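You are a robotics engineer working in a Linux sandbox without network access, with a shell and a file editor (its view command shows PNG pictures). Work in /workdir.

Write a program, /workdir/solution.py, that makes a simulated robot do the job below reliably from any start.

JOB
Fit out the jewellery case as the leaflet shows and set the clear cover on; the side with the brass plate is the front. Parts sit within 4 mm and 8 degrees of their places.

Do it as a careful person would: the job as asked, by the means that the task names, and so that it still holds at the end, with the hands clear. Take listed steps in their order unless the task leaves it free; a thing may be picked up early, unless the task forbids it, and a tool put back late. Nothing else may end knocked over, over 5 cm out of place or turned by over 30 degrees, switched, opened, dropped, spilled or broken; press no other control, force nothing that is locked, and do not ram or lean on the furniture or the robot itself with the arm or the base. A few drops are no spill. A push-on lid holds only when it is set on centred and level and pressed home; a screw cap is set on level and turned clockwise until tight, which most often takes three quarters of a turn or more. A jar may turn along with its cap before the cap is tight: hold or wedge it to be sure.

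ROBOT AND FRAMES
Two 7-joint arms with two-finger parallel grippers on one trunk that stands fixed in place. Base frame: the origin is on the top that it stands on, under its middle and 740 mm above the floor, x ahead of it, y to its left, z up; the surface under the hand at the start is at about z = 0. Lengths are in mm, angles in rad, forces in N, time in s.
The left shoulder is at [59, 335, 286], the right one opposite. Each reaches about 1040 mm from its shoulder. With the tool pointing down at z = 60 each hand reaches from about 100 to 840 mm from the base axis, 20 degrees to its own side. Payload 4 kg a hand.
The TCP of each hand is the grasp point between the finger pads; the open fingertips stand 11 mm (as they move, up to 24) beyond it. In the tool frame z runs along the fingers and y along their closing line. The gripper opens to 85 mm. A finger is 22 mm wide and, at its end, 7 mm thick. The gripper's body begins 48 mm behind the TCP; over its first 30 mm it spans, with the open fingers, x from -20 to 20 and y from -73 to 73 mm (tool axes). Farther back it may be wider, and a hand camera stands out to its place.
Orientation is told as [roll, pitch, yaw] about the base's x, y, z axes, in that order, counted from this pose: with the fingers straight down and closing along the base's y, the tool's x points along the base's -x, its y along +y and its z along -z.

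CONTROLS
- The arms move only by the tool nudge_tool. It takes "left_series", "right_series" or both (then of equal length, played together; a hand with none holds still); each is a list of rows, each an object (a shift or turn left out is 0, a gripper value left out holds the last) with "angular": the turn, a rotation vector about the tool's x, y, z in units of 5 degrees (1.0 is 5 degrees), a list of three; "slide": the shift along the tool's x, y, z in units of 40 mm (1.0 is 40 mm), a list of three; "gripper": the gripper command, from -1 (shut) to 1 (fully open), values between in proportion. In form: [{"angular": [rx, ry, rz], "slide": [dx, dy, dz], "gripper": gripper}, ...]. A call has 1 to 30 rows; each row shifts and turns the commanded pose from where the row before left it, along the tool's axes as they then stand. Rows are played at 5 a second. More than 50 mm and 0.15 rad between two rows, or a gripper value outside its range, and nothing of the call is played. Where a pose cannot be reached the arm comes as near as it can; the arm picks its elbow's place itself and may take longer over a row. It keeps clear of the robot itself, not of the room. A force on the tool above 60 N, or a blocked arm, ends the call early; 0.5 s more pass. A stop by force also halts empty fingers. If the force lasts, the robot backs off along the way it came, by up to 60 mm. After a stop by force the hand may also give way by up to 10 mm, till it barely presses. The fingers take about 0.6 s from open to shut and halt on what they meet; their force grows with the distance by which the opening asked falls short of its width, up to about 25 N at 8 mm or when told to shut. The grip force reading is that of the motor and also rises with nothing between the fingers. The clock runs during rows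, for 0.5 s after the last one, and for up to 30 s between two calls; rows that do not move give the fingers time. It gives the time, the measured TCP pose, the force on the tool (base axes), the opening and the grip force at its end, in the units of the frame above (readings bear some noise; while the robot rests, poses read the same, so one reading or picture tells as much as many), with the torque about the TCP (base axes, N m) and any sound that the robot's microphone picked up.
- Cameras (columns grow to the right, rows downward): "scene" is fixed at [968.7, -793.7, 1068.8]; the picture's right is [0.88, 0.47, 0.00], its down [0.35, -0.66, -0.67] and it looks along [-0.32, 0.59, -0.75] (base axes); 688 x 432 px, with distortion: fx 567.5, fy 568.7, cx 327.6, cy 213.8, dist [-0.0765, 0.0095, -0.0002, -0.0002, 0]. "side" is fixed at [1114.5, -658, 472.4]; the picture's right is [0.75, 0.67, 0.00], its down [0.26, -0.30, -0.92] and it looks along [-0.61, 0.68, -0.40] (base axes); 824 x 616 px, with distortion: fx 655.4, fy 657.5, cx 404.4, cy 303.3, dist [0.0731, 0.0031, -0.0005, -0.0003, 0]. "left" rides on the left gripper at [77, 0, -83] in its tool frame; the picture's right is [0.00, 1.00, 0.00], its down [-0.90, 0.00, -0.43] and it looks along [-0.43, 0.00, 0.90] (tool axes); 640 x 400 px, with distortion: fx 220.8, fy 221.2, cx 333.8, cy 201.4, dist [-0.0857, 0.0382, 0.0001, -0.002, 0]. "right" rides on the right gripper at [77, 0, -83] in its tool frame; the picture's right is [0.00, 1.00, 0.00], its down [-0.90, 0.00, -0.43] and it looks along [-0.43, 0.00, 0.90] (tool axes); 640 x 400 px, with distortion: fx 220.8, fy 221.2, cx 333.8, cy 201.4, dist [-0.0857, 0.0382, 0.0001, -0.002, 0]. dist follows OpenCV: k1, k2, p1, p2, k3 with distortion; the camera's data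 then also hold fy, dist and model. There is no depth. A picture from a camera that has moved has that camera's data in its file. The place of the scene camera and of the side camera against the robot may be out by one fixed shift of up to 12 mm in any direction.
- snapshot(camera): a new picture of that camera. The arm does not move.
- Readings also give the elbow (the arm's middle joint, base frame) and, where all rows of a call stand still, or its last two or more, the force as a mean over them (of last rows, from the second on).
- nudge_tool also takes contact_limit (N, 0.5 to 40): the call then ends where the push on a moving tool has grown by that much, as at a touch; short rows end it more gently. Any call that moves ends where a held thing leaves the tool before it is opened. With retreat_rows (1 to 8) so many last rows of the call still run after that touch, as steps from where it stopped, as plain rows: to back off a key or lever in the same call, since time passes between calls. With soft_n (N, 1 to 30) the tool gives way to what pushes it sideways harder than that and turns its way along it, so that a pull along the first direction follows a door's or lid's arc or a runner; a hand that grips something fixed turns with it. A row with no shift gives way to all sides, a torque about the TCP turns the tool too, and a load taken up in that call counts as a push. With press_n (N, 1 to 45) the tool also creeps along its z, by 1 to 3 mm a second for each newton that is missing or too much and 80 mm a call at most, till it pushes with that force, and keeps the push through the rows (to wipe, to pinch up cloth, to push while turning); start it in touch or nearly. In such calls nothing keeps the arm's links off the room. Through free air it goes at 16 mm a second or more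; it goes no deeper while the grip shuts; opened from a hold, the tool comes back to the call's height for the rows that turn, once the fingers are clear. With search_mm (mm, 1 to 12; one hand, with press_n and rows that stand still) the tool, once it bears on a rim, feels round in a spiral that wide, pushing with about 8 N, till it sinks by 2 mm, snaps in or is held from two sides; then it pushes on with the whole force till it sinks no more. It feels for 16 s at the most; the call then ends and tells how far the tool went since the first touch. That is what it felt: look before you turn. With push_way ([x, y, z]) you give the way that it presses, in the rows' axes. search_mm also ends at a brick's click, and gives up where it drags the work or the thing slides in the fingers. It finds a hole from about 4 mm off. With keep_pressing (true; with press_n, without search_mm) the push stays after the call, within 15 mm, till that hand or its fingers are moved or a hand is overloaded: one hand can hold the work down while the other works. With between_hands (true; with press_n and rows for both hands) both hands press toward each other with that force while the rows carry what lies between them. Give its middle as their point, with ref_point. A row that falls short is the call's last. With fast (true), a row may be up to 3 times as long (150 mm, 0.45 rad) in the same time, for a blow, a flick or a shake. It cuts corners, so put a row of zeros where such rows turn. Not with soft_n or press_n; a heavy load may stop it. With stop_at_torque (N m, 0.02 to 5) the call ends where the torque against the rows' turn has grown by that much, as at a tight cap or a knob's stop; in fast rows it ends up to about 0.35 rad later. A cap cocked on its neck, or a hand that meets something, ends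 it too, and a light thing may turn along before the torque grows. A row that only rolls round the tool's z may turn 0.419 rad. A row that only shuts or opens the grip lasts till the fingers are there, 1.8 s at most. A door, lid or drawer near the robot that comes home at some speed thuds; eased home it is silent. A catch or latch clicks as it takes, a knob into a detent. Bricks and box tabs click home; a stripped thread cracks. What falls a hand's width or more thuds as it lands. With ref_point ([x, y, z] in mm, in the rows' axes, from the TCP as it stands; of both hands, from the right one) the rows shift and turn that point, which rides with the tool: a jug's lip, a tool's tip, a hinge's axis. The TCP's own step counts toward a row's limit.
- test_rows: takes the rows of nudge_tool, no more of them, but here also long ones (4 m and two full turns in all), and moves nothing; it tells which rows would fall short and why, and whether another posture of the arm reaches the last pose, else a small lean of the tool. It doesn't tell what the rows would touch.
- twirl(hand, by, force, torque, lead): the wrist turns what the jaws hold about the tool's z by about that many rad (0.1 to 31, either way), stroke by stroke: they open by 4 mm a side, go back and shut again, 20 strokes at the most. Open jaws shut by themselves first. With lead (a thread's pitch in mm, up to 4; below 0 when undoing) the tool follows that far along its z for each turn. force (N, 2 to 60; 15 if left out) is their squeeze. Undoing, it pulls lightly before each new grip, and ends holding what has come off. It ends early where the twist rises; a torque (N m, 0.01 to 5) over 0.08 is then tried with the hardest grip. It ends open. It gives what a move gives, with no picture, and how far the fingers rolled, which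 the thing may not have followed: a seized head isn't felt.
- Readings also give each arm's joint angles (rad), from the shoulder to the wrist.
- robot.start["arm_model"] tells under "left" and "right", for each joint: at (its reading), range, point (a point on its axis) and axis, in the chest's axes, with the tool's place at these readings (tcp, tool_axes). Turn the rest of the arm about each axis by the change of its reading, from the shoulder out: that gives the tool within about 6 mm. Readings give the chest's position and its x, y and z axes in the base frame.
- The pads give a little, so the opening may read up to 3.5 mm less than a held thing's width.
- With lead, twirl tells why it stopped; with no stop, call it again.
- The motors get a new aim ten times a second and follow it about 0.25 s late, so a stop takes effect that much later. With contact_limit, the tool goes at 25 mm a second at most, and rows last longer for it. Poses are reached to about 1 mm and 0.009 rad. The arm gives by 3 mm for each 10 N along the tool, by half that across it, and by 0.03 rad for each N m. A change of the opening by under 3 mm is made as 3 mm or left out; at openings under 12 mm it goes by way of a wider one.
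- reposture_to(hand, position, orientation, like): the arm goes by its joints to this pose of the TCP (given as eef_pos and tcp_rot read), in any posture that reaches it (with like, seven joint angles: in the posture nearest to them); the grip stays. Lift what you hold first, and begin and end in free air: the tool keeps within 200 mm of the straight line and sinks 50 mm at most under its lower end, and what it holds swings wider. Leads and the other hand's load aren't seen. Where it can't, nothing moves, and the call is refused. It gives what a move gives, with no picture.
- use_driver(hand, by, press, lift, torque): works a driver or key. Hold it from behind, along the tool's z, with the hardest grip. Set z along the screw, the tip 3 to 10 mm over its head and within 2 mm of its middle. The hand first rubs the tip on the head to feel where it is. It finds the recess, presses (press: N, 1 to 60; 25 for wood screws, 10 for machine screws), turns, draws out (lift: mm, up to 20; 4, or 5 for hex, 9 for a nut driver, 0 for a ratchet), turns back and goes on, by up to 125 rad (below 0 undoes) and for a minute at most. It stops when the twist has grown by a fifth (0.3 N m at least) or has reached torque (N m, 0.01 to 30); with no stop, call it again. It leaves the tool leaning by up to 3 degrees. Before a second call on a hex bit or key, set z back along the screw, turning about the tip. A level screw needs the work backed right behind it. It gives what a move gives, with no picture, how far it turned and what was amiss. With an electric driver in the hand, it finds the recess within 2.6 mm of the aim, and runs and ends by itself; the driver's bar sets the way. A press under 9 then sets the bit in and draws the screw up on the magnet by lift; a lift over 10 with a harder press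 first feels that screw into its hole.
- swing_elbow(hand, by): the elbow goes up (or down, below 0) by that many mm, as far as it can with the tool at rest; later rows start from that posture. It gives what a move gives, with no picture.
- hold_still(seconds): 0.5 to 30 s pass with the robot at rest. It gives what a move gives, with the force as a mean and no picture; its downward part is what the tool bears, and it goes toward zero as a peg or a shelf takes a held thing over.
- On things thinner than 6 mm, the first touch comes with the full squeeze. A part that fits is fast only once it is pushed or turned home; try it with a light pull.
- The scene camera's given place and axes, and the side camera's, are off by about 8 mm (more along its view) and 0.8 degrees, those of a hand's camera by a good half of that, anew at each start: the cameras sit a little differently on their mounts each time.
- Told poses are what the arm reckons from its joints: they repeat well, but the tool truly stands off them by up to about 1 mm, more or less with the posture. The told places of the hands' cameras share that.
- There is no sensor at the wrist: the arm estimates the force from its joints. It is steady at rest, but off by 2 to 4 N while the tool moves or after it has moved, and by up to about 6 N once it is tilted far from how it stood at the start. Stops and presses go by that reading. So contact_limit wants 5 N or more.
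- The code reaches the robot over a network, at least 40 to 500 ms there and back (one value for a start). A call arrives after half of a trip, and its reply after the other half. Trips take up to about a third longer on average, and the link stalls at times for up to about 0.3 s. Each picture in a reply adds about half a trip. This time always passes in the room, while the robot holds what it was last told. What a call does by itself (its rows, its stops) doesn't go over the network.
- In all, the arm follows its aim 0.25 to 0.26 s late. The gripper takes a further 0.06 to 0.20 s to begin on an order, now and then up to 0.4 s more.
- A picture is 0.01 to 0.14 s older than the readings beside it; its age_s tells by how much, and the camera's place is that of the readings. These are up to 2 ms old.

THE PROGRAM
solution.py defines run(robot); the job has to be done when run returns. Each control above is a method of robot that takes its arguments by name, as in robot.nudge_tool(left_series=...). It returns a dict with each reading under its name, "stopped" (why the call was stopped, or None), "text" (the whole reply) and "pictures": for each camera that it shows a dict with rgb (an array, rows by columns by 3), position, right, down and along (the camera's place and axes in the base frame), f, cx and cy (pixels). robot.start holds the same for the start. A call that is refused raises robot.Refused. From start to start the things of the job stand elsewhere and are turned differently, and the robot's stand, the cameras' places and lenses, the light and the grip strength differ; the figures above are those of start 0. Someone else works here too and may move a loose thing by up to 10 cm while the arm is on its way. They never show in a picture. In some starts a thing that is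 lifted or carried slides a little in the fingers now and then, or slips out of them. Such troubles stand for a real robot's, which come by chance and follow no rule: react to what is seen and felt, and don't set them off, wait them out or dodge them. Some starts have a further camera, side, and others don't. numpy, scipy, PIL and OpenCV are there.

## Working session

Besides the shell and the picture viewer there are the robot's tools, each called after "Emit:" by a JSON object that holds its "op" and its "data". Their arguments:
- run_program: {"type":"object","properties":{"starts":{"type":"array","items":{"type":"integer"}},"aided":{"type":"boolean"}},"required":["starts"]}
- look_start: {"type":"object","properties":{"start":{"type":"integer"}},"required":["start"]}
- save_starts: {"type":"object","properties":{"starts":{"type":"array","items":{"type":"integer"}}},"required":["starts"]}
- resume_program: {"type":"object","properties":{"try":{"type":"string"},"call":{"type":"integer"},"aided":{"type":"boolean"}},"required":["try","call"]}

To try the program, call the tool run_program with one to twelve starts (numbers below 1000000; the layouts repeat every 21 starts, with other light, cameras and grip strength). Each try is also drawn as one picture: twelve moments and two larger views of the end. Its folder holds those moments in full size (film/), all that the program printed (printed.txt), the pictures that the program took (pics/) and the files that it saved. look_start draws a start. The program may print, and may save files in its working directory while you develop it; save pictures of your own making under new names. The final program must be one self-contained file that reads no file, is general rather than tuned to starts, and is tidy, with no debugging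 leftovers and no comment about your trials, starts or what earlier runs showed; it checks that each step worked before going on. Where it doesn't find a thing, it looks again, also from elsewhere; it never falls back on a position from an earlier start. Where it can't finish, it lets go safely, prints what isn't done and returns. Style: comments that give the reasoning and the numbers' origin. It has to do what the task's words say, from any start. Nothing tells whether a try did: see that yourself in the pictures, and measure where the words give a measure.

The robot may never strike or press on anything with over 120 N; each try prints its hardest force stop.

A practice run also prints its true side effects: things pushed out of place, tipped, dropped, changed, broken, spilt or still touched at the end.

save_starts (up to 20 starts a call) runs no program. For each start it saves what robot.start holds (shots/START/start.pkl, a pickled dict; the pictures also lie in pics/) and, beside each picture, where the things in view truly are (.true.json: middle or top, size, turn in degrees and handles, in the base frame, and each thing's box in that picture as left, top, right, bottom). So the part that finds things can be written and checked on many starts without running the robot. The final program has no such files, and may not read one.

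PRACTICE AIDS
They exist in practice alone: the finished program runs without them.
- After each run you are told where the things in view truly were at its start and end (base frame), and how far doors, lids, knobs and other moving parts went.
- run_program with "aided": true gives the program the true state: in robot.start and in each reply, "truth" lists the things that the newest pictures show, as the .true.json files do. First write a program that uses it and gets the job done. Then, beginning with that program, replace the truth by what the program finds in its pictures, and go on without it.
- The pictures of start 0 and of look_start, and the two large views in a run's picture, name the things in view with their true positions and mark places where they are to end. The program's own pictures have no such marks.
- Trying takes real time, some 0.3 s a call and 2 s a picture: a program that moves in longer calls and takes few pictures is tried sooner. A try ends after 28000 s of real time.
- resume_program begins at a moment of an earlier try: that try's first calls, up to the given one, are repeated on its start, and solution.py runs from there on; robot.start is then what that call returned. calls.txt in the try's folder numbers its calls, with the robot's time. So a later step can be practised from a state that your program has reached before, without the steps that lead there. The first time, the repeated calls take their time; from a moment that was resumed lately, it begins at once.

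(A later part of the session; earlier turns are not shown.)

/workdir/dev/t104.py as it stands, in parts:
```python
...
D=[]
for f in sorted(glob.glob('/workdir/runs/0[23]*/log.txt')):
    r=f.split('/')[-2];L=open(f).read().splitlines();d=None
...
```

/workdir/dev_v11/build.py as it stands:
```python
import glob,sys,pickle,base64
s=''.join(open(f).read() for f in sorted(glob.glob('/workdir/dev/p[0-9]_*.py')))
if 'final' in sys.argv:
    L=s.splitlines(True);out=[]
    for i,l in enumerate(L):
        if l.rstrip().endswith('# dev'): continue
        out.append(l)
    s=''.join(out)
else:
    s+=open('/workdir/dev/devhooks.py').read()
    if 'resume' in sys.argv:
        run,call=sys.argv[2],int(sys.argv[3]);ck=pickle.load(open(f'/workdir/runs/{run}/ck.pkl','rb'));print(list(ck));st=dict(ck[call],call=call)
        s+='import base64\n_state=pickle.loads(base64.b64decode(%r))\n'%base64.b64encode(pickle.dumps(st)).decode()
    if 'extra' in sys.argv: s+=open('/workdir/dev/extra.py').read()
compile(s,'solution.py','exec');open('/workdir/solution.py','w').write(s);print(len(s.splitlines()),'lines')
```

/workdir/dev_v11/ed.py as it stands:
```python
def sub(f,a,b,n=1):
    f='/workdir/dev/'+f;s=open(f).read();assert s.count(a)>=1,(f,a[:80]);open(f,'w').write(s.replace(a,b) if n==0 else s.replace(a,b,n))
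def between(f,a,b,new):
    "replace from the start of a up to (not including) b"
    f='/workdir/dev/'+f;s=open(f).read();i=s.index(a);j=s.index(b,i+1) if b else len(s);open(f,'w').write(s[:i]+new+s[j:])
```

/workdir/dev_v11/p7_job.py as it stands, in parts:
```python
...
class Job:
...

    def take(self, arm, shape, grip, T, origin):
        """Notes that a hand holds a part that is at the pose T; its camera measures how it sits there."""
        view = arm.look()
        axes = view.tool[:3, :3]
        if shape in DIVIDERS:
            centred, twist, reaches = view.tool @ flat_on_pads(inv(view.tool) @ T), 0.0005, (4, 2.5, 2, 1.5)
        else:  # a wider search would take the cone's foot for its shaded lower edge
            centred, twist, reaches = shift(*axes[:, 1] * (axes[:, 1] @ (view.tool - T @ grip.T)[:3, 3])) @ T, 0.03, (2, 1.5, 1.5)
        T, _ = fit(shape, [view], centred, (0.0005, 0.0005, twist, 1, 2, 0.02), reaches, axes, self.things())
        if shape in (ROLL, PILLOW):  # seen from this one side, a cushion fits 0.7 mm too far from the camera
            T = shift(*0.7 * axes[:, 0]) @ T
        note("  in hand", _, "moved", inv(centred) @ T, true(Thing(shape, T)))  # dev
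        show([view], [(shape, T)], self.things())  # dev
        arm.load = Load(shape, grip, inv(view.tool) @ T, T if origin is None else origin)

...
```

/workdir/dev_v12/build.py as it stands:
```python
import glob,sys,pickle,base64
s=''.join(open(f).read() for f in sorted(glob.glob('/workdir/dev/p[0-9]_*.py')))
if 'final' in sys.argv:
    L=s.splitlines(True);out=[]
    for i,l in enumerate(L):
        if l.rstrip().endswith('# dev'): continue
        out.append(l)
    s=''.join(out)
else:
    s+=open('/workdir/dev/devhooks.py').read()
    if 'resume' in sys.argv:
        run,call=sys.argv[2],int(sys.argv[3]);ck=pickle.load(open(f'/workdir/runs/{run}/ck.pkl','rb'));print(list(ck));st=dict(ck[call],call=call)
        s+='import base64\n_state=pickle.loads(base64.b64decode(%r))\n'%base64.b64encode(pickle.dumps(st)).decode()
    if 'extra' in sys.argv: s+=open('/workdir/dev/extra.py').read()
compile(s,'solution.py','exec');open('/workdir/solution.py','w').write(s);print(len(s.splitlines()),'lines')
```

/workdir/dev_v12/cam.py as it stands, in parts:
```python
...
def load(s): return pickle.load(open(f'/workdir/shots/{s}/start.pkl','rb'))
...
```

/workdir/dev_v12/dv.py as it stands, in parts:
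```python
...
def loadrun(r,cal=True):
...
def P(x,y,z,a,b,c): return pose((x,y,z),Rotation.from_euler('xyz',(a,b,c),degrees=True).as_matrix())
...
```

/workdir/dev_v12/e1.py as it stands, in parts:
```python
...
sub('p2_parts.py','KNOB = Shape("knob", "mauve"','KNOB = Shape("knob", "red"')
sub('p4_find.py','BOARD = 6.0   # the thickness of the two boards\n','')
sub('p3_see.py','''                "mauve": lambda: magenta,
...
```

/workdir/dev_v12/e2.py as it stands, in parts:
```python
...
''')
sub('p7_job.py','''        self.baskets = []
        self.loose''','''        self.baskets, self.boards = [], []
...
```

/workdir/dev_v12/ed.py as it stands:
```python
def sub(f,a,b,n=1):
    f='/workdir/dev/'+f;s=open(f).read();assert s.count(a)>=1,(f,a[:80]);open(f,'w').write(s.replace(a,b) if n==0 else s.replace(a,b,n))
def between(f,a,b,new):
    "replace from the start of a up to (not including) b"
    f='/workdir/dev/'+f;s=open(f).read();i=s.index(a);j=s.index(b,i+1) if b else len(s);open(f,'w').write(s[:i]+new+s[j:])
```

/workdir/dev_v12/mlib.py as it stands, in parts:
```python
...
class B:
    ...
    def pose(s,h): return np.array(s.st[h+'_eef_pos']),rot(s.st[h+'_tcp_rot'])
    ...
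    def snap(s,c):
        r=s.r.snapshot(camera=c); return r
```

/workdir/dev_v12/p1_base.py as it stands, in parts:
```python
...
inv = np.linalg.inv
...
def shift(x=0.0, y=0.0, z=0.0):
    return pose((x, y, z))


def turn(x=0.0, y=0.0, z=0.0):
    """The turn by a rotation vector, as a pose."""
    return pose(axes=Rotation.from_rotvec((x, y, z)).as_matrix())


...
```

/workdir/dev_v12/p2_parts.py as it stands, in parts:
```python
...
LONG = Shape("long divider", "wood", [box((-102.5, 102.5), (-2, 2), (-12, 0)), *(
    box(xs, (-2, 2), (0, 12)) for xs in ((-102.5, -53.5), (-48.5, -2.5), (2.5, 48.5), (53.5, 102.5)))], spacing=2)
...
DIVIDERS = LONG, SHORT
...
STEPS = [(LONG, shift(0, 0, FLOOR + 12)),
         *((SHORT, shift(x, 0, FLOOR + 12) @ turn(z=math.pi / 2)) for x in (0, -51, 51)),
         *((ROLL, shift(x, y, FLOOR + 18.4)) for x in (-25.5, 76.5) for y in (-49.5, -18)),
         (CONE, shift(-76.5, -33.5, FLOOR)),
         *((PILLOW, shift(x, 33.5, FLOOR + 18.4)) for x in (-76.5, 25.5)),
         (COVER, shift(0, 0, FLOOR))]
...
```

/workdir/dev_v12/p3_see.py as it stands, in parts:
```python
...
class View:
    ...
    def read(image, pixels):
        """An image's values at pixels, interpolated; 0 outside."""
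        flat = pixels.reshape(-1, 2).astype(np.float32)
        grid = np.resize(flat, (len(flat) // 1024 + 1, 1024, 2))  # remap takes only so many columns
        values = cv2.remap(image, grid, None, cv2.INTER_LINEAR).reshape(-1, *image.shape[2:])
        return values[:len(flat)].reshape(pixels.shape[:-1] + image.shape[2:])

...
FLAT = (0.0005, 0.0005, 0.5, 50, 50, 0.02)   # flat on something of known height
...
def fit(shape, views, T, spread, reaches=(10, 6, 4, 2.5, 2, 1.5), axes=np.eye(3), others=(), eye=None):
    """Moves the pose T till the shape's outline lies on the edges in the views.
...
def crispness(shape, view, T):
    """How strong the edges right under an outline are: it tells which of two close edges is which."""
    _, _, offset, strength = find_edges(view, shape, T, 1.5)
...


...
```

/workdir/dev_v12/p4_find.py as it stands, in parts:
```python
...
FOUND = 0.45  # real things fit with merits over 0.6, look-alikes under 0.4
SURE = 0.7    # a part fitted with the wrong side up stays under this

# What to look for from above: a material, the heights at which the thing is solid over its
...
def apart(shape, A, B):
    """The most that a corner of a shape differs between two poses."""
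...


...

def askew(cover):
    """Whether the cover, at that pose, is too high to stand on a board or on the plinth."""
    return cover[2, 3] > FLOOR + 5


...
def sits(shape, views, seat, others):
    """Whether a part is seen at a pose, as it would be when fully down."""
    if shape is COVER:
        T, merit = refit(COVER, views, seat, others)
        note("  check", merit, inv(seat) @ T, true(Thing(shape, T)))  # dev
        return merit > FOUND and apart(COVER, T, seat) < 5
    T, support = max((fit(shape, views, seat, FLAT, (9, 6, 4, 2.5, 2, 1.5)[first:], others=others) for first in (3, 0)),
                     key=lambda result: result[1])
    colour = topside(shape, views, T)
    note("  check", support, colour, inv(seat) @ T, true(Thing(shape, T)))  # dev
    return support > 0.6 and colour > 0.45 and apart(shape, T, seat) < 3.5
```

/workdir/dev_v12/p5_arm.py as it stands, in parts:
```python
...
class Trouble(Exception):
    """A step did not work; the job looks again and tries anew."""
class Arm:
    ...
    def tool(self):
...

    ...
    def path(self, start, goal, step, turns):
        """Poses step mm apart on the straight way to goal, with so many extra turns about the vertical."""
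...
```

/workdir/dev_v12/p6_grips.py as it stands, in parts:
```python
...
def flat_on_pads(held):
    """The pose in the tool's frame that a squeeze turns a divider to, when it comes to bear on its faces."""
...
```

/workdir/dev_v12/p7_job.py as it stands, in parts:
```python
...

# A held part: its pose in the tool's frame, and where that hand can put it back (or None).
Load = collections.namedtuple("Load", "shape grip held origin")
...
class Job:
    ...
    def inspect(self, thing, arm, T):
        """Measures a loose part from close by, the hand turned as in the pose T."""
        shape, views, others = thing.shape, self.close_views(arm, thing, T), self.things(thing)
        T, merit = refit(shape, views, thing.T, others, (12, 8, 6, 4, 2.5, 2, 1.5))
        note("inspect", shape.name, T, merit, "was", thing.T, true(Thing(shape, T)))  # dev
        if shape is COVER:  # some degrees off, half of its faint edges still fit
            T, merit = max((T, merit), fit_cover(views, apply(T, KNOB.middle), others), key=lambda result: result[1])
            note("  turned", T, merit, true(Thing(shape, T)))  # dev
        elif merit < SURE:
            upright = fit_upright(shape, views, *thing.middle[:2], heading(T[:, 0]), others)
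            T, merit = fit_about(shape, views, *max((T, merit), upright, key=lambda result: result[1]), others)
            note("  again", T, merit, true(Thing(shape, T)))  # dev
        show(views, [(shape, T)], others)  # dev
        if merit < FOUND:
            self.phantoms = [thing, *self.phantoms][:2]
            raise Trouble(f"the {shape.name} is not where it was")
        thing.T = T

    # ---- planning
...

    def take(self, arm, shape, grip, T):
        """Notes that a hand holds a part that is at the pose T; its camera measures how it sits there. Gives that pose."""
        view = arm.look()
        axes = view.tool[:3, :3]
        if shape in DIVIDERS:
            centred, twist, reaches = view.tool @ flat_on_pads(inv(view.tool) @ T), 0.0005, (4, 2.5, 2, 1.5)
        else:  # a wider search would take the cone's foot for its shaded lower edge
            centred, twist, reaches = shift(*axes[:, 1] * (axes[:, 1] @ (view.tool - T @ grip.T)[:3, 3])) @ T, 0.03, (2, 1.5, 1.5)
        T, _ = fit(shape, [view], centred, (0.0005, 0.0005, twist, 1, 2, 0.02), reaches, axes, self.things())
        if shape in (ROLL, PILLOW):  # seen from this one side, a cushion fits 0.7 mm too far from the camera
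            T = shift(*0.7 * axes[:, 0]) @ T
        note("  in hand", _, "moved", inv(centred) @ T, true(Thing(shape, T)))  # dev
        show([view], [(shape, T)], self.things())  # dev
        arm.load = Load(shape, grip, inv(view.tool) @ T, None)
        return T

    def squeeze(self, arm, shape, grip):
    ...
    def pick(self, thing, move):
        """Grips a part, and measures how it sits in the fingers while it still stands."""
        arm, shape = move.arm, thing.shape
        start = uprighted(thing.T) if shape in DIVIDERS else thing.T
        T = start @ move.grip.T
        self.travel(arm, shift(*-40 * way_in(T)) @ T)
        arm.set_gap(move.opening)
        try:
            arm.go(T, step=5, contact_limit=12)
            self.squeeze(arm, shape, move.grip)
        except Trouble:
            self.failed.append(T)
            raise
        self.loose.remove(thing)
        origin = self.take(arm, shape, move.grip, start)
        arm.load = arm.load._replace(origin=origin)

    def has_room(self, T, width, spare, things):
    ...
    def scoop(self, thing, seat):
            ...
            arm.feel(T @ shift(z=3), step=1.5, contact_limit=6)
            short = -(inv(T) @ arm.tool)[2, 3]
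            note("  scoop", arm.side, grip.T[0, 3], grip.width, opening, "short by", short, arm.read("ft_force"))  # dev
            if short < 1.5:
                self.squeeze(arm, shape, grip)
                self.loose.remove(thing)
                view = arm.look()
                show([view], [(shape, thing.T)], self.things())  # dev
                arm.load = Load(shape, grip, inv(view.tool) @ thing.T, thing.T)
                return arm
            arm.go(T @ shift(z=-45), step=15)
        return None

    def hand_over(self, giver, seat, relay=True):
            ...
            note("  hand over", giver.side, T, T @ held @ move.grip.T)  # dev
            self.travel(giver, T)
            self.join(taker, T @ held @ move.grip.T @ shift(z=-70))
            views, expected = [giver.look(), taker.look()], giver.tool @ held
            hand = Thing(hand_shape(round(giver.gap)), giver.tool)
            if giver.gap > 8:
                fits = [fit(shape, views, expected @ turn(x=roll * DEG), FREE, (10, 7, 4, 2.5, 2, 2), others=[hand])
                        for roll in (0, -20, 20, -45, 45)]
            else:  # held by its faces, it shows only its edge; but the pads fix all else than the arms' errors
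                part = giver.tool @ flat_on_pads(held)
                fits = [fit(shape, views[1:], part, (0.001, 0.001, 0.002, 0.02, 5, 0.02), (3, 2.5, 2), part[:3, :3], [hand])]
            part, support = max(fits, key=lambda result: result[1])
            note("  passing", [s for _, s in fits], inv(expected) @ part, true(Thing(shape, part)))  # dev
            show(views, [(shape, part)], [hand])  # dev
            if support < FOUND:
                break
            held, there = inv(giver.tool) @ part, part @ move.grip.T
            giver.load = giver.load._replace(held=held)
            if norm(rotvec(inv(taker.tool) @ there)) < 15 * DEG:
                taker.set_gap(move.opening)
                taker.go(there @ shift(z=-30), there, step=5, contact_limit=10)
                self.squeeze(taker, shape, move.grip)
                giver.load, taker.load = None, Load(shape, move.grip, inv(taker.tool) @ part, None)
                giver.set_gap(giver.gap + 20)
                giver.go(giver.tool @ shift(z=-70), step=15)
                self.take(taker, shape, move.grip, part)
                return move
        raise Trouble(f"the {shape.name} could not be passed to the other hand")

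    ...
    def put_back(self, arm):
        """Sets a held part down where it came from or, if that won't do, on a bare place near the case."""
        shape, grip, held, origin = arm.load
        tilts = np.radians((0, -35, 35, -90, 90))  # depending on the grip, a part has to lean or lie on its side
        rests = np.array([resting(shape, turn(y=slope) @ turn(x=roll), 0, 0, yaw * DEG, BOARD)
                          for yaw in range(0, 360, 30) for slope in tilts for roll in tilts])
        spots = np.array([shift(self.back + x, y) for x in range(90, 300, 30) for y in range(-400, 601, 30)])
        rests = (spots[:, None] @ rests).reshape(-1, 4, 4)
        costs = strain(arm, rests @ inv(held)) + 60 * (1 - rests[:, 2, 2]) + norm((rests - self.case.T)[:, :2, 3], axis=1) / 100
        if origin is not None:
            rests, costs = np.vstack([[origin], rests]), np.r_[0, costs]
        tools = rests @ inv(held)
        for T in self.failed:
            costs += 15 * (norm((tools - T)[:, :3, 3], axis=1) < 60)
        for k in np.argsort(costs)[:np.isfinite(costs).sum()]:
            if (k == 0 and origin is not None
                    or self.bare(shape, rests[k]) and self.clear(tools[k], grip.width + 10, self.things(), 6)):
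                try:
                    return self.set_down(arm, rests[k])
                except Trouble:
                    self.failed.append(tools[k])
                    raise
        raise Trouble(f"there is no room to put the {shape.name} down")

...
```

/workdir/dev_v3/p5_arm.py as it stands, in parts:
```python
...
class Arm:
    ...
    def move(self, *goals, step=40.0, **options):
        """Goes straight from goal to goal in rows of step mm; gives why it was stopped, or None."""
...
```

```bash
cd /workdir/dev; python3 - <<'E'
from ed import *
f='p7_job.py'
sub(f,"# A held part: its pose in the tool's frame, and where that hand can put it back (or None).","# A held part: its pose in the tool's frame, and the tool's pose when it was picked (None after a change of hands).")
sub(f,'def take(self, arm, shape, grip, T):','def take(self, arm, shape, grip, T, origin):')
sub(f,' its camera measures how it sits there. Gives that pose."""',' its camera measures how it sits there."""')
sub(f,'''        arm.load = Load(shape, grip, inv(view.tool) @ T, None)
        return T
''','''        arm.load = Load(shape, grip, inv(view.tool) @ T, origin)
''')
sub(f,'''        origin = self.take(arm, shape, move.grip, start)
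        arm.load = arm.load._replace(origin=origin)
''','''        self.take(arm, shape, move.grip, start, arm.tool)
''')
sub(f,'self.take(taker, shape, move.grip, part)','self.take(taker, shape, move.grip, part, None)')
sub(f,'inv(view.tool) @ thing.T, thing.T)','inv(view.tool) @ thing.T, arm.tool)')
sub(f,'np.vstack([[origin], rests])','np.vstack([[origin @ held], rests])')
sub(f,'''            else:  # held by its faces''','''            elif abs(held[1, 1]) < 0.95:  # the squeeze has rolled it onto its faces, and up between the pads
                fits = [fit(shape, views, giver.tool @ shift(z=-up) @ flat_on_pads(held), (0.002, 0.05, 0.002, 2, 2, 5),
                            (4, 2.5, 2, 1.5), giver.tool[:3, :3], [hand]) for up in (0, 4, 8, 12)]
            else:  # held by its faces''')
sub(f,'''            raise Trouble(f"the {shape.name} is not where it was")
        thing.T = T
''','''            raise Trouble(f"the {shape.name} is not where it was")
        thing.T = T @ OVERTURN if shape in DIVIDERS and overturned(shape, views, T) else T
''')
sub('p4_find.py','def askew(cover):','''def overturned(shape, views, T):
    """Whether a divider's slots are in the other edge than at the pose T; they are too small to sway a fit."""
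    return sum(crispness(shape, view, T @ OVERTURN) - crispness(shape, view, T) for view in views) > 0


def askew(cover):''')
sub('p4_find.py','SURE = 0.7    # a part fitted with the wrong side up stays under this\n','SURE = 0.7    # a cushion fitted with the wrong side up stays under this\nOVERTURN = turn(x=math.pi)\n')
E
cat > t108.py <<'E'
from dv import *
import re
def G(s): return P(*map(float,s.replace('|',' ').split()))
R=[]
for f in sorted(glob.glob('/workdir/runs/0[23]*/log.txt')):
    r=f.split('/')[-2];L=open(f).read().splitlines()
    if int(r[:3])<27 or not os.path.exists(f[:-7]+'ck.pkl'): continue
    ck=pickle.load(open(f[:-7]+'ck.pkl','rb'))
    for i,l in enumerate(L):
        if '==== 1 short' in l and '  check' in L[i-4]:
            V,e,t=loadrun(r);vs=[V[int(L[i-k].split()[-1])] for k in(1,2,3)];T=ck[int(l.split()[0])]['case']@STEPS[0][1]
            T,_=fit(LONG,vs,T,FLAT,(2.5,2,1.5))
            R.append(sum(crispness(LONG,v,T)-crispness(LONG,v,T@OVERTURN) for v in vs));break
print(len(R),np.sort(R).round())
E
python3 t108.py
```

```text
41 [ 2888.  3592.  4265.  4485.  4765.  4871.  5139.  5333.  5492.  5520.  5768.  5864.  6099.  6175.  6320.  6346.  6349.  6405.  6518.  6796.  7119.  7154.  7351.  7415.  7484.  7581.  7606.  7619.
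  8046.  8073.  8110.  8116.  8121.  8419.  8470.  8840.  9100.  9226.  9354.  9846. 10481.]
```

```bash
cd /workdir/dev; python3 - <<'E'
from ed import *
sub('p4_find.py','''    return support > 0.6 and colour > 0.45 and apart(shape, T, seat) < 3.5
''','''    return (support > 0.6 and colour > 0.45 and apart(shape, T, seat) < 3.5
            and not (shape is LONG and overturned(shape, views, T)))
''')
import glob
pics=[f.split('/')[-1][:-5] for f in sorted(glob.glob('/workdir/runs/038_start229/pics/*.json'))]
pics=[p for p in pics if not p.startswith('000')]
calls=[l.split()[0] for l in open('/workdir/runs/038_start229/calls.txt') if 'snapshot' in l]
print(len(pics),len(calls),[(p,c) for p,c in zip(pics,calls) if p[:3] in('352','362','416','434','443','460')])
E
cat > extra.py <<'E'

# ---- scenario: carry on from a state in which three dividers are in
_gb=Job.get_bearings
def _gb2(self):
    self.seated=[]
    ts=Job.take_stock
    def ts2(s,views):
        s.seated=list(STEPS[:3]);ts(s,views)
    Job.take_stock=ts2
    try: _gb(self)
    finally: Job.take_stock=ts
Job.get_bearings=_gb2
del STEPS[4:]
E
cd ..; python3 dev/build.py extra
```

```text
165 165 [('352_left', '309'), ('362_right', '319'), ('416_right', '370'), ('434_right', '387'), ('443_right', '396'), ('460_left', '412')]
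1941 lines
```

```bash
cd /workdir/dev; python3 - <<'E'
import pickle,base64
ck=pickle.load(open('/workdir/runs/030_start124/ck.pkl','rb'));st=ck[min(ck)]['start']
open('extra.py','a').write('''import base64
_st=pickle.loads(base64.b64decode(%r));_run3=run
def run(robot):
    class W:
        start={**_st,**robot.start};Refused=robot.Refused
        def __getattr__(s,n): return getattr(robot,n)
    _run3(W())
'''%base64.b64encode(pickle.dumps(st)).decode())
E
cd ..; python3 dev/build.py extra; sed -n 308,320p runs/038_start229/calls.txt
```

```text
1948 lines
308 526.7 s nudge_tool
309 526.9 s snapshot
310 528.4 s nudge_tool
311 530.0 s nudge_tool
312 531.7 s nudge_tool
313 533.7 s nudge_tool
314 536.6 s nudge_tool
315 537.5 s nudge_tool
316 541.1 s nudge_tool
317 543.0 s nudge_tool
318 544.8 s nudge_tool
319 545.0 s snapshot
320 547.2 s nudge_tool
```

Emit:
{"op": "resume_program", "data": {"try": "038_start229", "call": 313, "aided": true}}

```text
start 229: the program ran to its end; ended at 832 s after 160 calls; force stops 0; side effects: none; picture: runs/039_start229/film.png
truly, at the start (base frame, mm): jewellery case middle [496.0, -9.0, 19.0], turned 85.0 degrees; long divider middle [445.0, 265.0, 18.0], turned 90.0 degrees; short divider middle [595.0, 180.0, 18.0], turned 180.0 degrees; short divider middle [595.0, 230.0, 18.0], turned 180.0 degrees; short divider middle [595.0, 280.0, 18.0], turned 180.0 degrees; ring roll middle [642.0, -394.0, 25.0], turned -167.0 degrees; ring roll middle [665.0, -302.0, 25.0], turned 98.0 degrees; ring roll middle [688.0, -237.0, 25.0], turned -53.0 degrees; ring roll middle [660.0, -148.0, 23.0], turned 46.0 degrees; watch pillow middle [650.0, 350.0, 25.0], turned 90.0 degrees; watch pillow middle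 [550.0, 350.0, 25.0], turned 90.0 degrees; ring cone middle [595.0, -285.0, 30.0], turned 180.0 degrees; case cover middle [482.0, -285.0, 47.0], turned 90.0 degrees; divider rack middle [550.0, 265.0, 8.0], turned 90.0 degrees; cover board middle [550.0, -285.0, 3.0], turned 90.0 degrees; case leaflet middle [272.0, -45.0, 133.0], turned 87.0 degrees
truly, at the end (base frame, mm): jewellery case middle [496.0, -9.0, 19.0], turned 85.0 degrees; long divider middle [496.0, -9.0, 24.0], turned -95.0 degrees; short divider middle [500.0, 41.0, 24.0], turned -5.0 degrees; short divider middle [491.0, -60.0, 24.0], turned 175.0 degrees; short divider middle [496.0, -10.0, 24.0], turned 175.0 degrees; ring roll middle [642.0, -394.0, 25.0], turned -167.0 degrees; ring roll middle [665.0, -302.0, 25.0], turned 98.0 degrees; ring roll middle [688.0, -237.0, 25.0], turned -53.0 degrees; ring roll middle [660.0, -148.0, 23.0], turned 46.0 degrees; watch pillow middle [647.0, 350.0, 25.0], turned 90.0 degrees; watch pillow middle [501.0, 326.0, 25.0], turned 88.0 degrees; ring cone middle [595.0, -285.0, 30.0], turned 180.0 degrees; case cover middle [482.0, -285.0, 47.0], turned 90.0 degrees; purple t-shirt middle [375.0, -544.0, 40.0], its own corners (two of the hem, then the upper outer ends) [[379.0, -464.0, 6.0], [398.0, -539.0, 5.0], [277.0, -560.0, 5.0], [448.0, -484.0, 7.0]], the middle of its top edge [323.0, -634.0, 5.0], 17% lying open; blue jeans middle [369.0, 514.0, 40.0], its own corners (two of the hem, then the upper outer ends) [[500.0, 538.0, 45.0], [394.0, 614.0, 29.0], [290.0, 614.0, 6.0], [343.0, 516.0, 10.0]], the middle of its top edge [285.0, 529.0, 5.0], 22% lying open; returns basket middle [365.0, -535.0, 43.0], turned 180.0 degrees
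The case is fitted out and covered.
```

```bash
cd /workdir; ls; ls runs | tail -20; cat runs/039_start229/log.txt | tail -80
```

```text
dev
dev_v1
dev_v11
dev_v12
dev_v2
dev_v3
dev_v4
dev_v5
dev_v6
dev_v7
dev_v8
dev_v8b
dev_v9
pics
runs
shots
solution.py
start0
v
034_start220
034_start221
034_start222
034_start223
035_start221
036_start121
037_start121
038_start224
038_start225
038_start226
038_start227
038_start228
038_start229
038_start230
038_start231
038_start232
038_start233
038_start234
038_start242
039_start229
48 706s calibrated right 0.84 <3.1 -0.0 -1.0|-0.6 -0.2 -0.3> <496.6 -9.7 -0.0|0.0 -0.2 84.8> ERR(1 -1 -0|-0 tilt 0/0)
50 711s not there <1.4 1.4 -1.4|-0.1 0.1 -0.4> <449.5 -288.7 320.6|179.8 -0.2 69.4> [ 0.8  0.9 -0.6] [-0.1  0.2 -0.2  1.6  0.1  1.3  1.1]
66 737s calibrated left 0.86 <1.1 1.2 -6.3|-0.2 0.0 -0.1> <496.0 -8.8 -0.0|-0.1 -0.1 84.8> ERR(-0 0 -0|-0 tilt 0/0)
66 737s gold [0.92 0.43] back 374.00
66 738s boards [<548.6 265.6 -0.0|-0.0 -0.0 -0.1> <550.6 -285.4 -0.0|-0.0 -0.0 -0.1>] baskets [<367.5 -534.3 0.0|0.0 -0.0 0.0> <366.7 515.9 0.0|-0.0 0.0 -0.0>]
66 740s     try short divider True 0.55 <592.9 189.4 26.7|5.5 0.7 0.1> 0.59
66 740s     try short divider True 0.28 <489.7 -85.2 26.1|-0.7 1.2 85.2> 0.11
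66 740s     try short divider True 0.32 <578.1 282.6 18.0|-0.0 0.0 -0.3> 0.00
66 740s     try short divider True 0.29 <507.6 108.7 28.0|0.5 -0.8 84.4> 0.00
66 740s     try short divider True 0.24 <485.1 -124.6 24.3|0.0 -0.0 84.1> 0.01
66 740s     try short divider True 0.25 <577.2 224.6 18.0|0.0 0.0 -0.2> 0.00
66 764s     try short divider False 0.79 <592.1 198.3 8.0|-90.0 -0.0 0.0> 0.85
66 764s     try short divider False 0.60 <592.1 198.3 8.0|-90.0 -0.0 0.0> 0.85
66 764s     try short divider False 0.52 <592.1 198.3 8.0|-90.0 -0.0 0.0> 0.85
66 764s     try short divider False 0.63 <399.0 -314.6 18.0|180.0 -0.0 89.6> 0.70
66 764s     try short divider False 0.66 <399.1 -279.2 18.0|180.0 0.0 89.7> 0.68
66 764s     try short divider False 0.62 <399.2 -273.1 18.0|-0.0 0.0 89.6> 0.69
66 764s     try short divider False 0.56 <399.0 -305.4 18.0|-0.0 0.0 89.8> 0.71
66 764s     try short divider False 0.50 <399.4 -240.4 18.0|180.0 0.0 89.8> 0.62
66 764s     try short divider False 0.55 <592.9 189.4 26.7|5.5 0.7 0.1> 0.59
66 764s     try short divider False 0.50 <362.9 -198.8 41.3|-46.8 -24.3 77.5> 0.29
66 764s     try short divider False 0.65 <746.4 424.3 71.1|58.4 -24.6 95.2> 0.16
66 764s     try short divider False 0.55 <737.9 364.9 73.8|-11.7 -24.1 97.6> 0.11
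66 764s     try short divider False 0.63 <405.1 -201.0 98.1|60.8 -19.0 107.0> 0.07
66 764s     try short divider False 0.65 <403.6 -209.1 86.7|61.0 -29.3 104.1> 0.04
66 764s     try short divider False 0.46 <749.3 244.7 73.8|79.6 -4.7 91.2> 0.09
66 764s     try short divider False 0.46 <501.2 -425.1 2.0|-90.0 -0.0 0.6> 0.03
66 764s     try short divider False 0.28 <489.7 -85.2 26.1|-0.7 1.2 85.2> 0.11
66 764s     try short divider False 0.32 <578.1 282.6 18.0|-0.0 0.0 -0.3> 0.00
66 764s     try short divider False 0.29 <507.6 108.7 28.0|0.5 -0.8 84.4> 0.00
66 764s     try short divider False 0.24 <485.1 -124.6 24.3|0.0 -0.0 84.1> 0.01
66 764s     try short divider False 0.25 <577.2 224.6 18.0|0.0 0.0 -0.2> 0.00
66 764s found short divider <592.1 198.3 8.0|-90.0 -0.0 0.0> ERR(0 1 -5|0 tilt 90/116)
66 764s ==== 3 short divider
75 793s inspect short divider <592.4 197.0 13.4|-115.5 0.2 -0.2> 0.82 was <592.1 198.3 8.0|-90.0 -0.0 0.0> ERR(0 -0 0|-0 tilt 116/116)
75 793s     pic s001 view 16
75 793s     pic s002 view 17
75 793s     pic s003 view 18
81 804s   scoop left 13.00 23.38 35.38 short by -2.18 [ 1.  -1.2 -0.3]
82 806s gripped short divider 3.50 25.6 <606.0 196.6 30.1|179.9 0.0 -0.4> [ 0.4 -3.1  3.4]
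83 808s     pic s004 view 19
83 809s   hand over left <504.0 160.0 188.9|180.0 60.0 120.0> <533.6 108.9 256.2|-152.6 -12.2 52.4>
89 829s not there <-2.5 0.2 0.5|-0.1 -0.2 -0.1> <492.1 -154.7 319.1|-163.1 -7.7 33.5> [0.1 2.  0.4] [ 0.   0.4 -0.2  1.4 -0.2  1.3  0.4]
93 841s   passing [0.56 0.60 0.91 0.90] <-1.6 -13.3 -7.1|-64.6 0.6 -0.6> ERR(1 0 1|-0 tilt 121/121)
93 841s     pic s005 view 20
93 841s     pic s006 view 21
93 842s   hand over left <504.0 -80.0 184.7|180.0 -30.0 -75.0> <516.7 -130.1 212.5|-179.9 59.3 -75.0>
106 888s   passing [0.81] <-0.0 -1.0 0.0|-0.0 -0.0 -0.1> ERR(0 0 -0|-0 tilt 149/149)
106 888s     pic s007 view 22
106 888s     pic s008 view 23
110 901s gripped short divider 4.00 26.6 <517.8 -130.2 213.0|-179.2 59.2 -74.3> [-0.7  2.   1.8]
113 908s   in hand 0.99 moved <0.0 -0.4 0.1|0.0 0.0 0.0> ERR(-1 0 1|-0 tilt 149/149)
113 908s     pic s009 view 24
113 909s   hand over right <504.0 80.0 258.7|180.0 -30.0 90.0> <503.6 127.3 223.5|-180.0 60.0 90.0>
128 955s   passing [0.97] <0.0 -0.4 0.0|-0.0 -0.0 -0.0> ERR(0 -1 0|-0 tilt 60/60)
128 955s     pic s010 view 25
128 955s     pic s011 view 26
132 969s gripped short divider 4.00 26.4 <503.4 126.9 223.8|-180.0 60.1 89.7> [ 0.4 -1.   0.6]
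135 975s   in hand 0.94 moved <-0.1 0.4 0.0|-0.0 0.0 -0.0> ERR(1 -1 -0|-0 tilt 60/60)
135 975s     pic s012 view 27
142 996s   case 0.86 <-0.4 -0.1 0.0|0.1 0.1 0.0> ERR(0 -0 -0|-0 tilt 0/0)
142 996s   refit <0.2 -0.9 0.8|0.0 0.0 0.0> <20.5 -0.5 23.9|180.0 0.1 -180.0>
142 996s     pic s013 view 28
142 996s   miss <0.3 -1.1 13.3|-0.0 0.3 0.0> ERR(1 -0 -1|-0 tilt 0/0)
144 999s   case 0.80 <0.2 -0.0 0.0|0.0 0.0 0.0> ERR(0 -0 0|-0 tilt 0/0)
144 1000s   refit <-0.3 -1.0 1.4|0.0 0.0 0.0> <20.9 -0.6 23.2|180.0 0.1 -180.0>
144 1000s     pic s014 view 29
144 1000s   miss <0.1 0.5 0.6|-0.2 0.2 -0.1> ERR(2 0 -0|-0 tilt 0/0)
145 1008s STOP stopped in row 30 (left hand): the force on the tool changed by as much as was asked <480.3 43.1 47.1|179.7 -0.1 -5.2> 4.00 [-0.8 -0.4 -0.6] [353.1 235.  572.9]
145 1008s   inserted, short by -0.36 0.00 [0.00 0.00 0] [-0.8 -0.4 -0.6] 4.00
158 1024s   case 0.80 <-0.2 0.3 0.2|-0.0 -0.1 -0.0> ERR(-0 -0 0|-0 tilt 0/0)
158 1024s   check 0.95 0.99 <0.4 0.1 -0.0|0.0 -0.0 -0.0> ERR(-0 0 1|-0 tilt 0/0)
158 1024s     pic s015 view 30
158 1024s     pic s016 view 31
158 1024s     pic s017 view 32
160 1029s end
```

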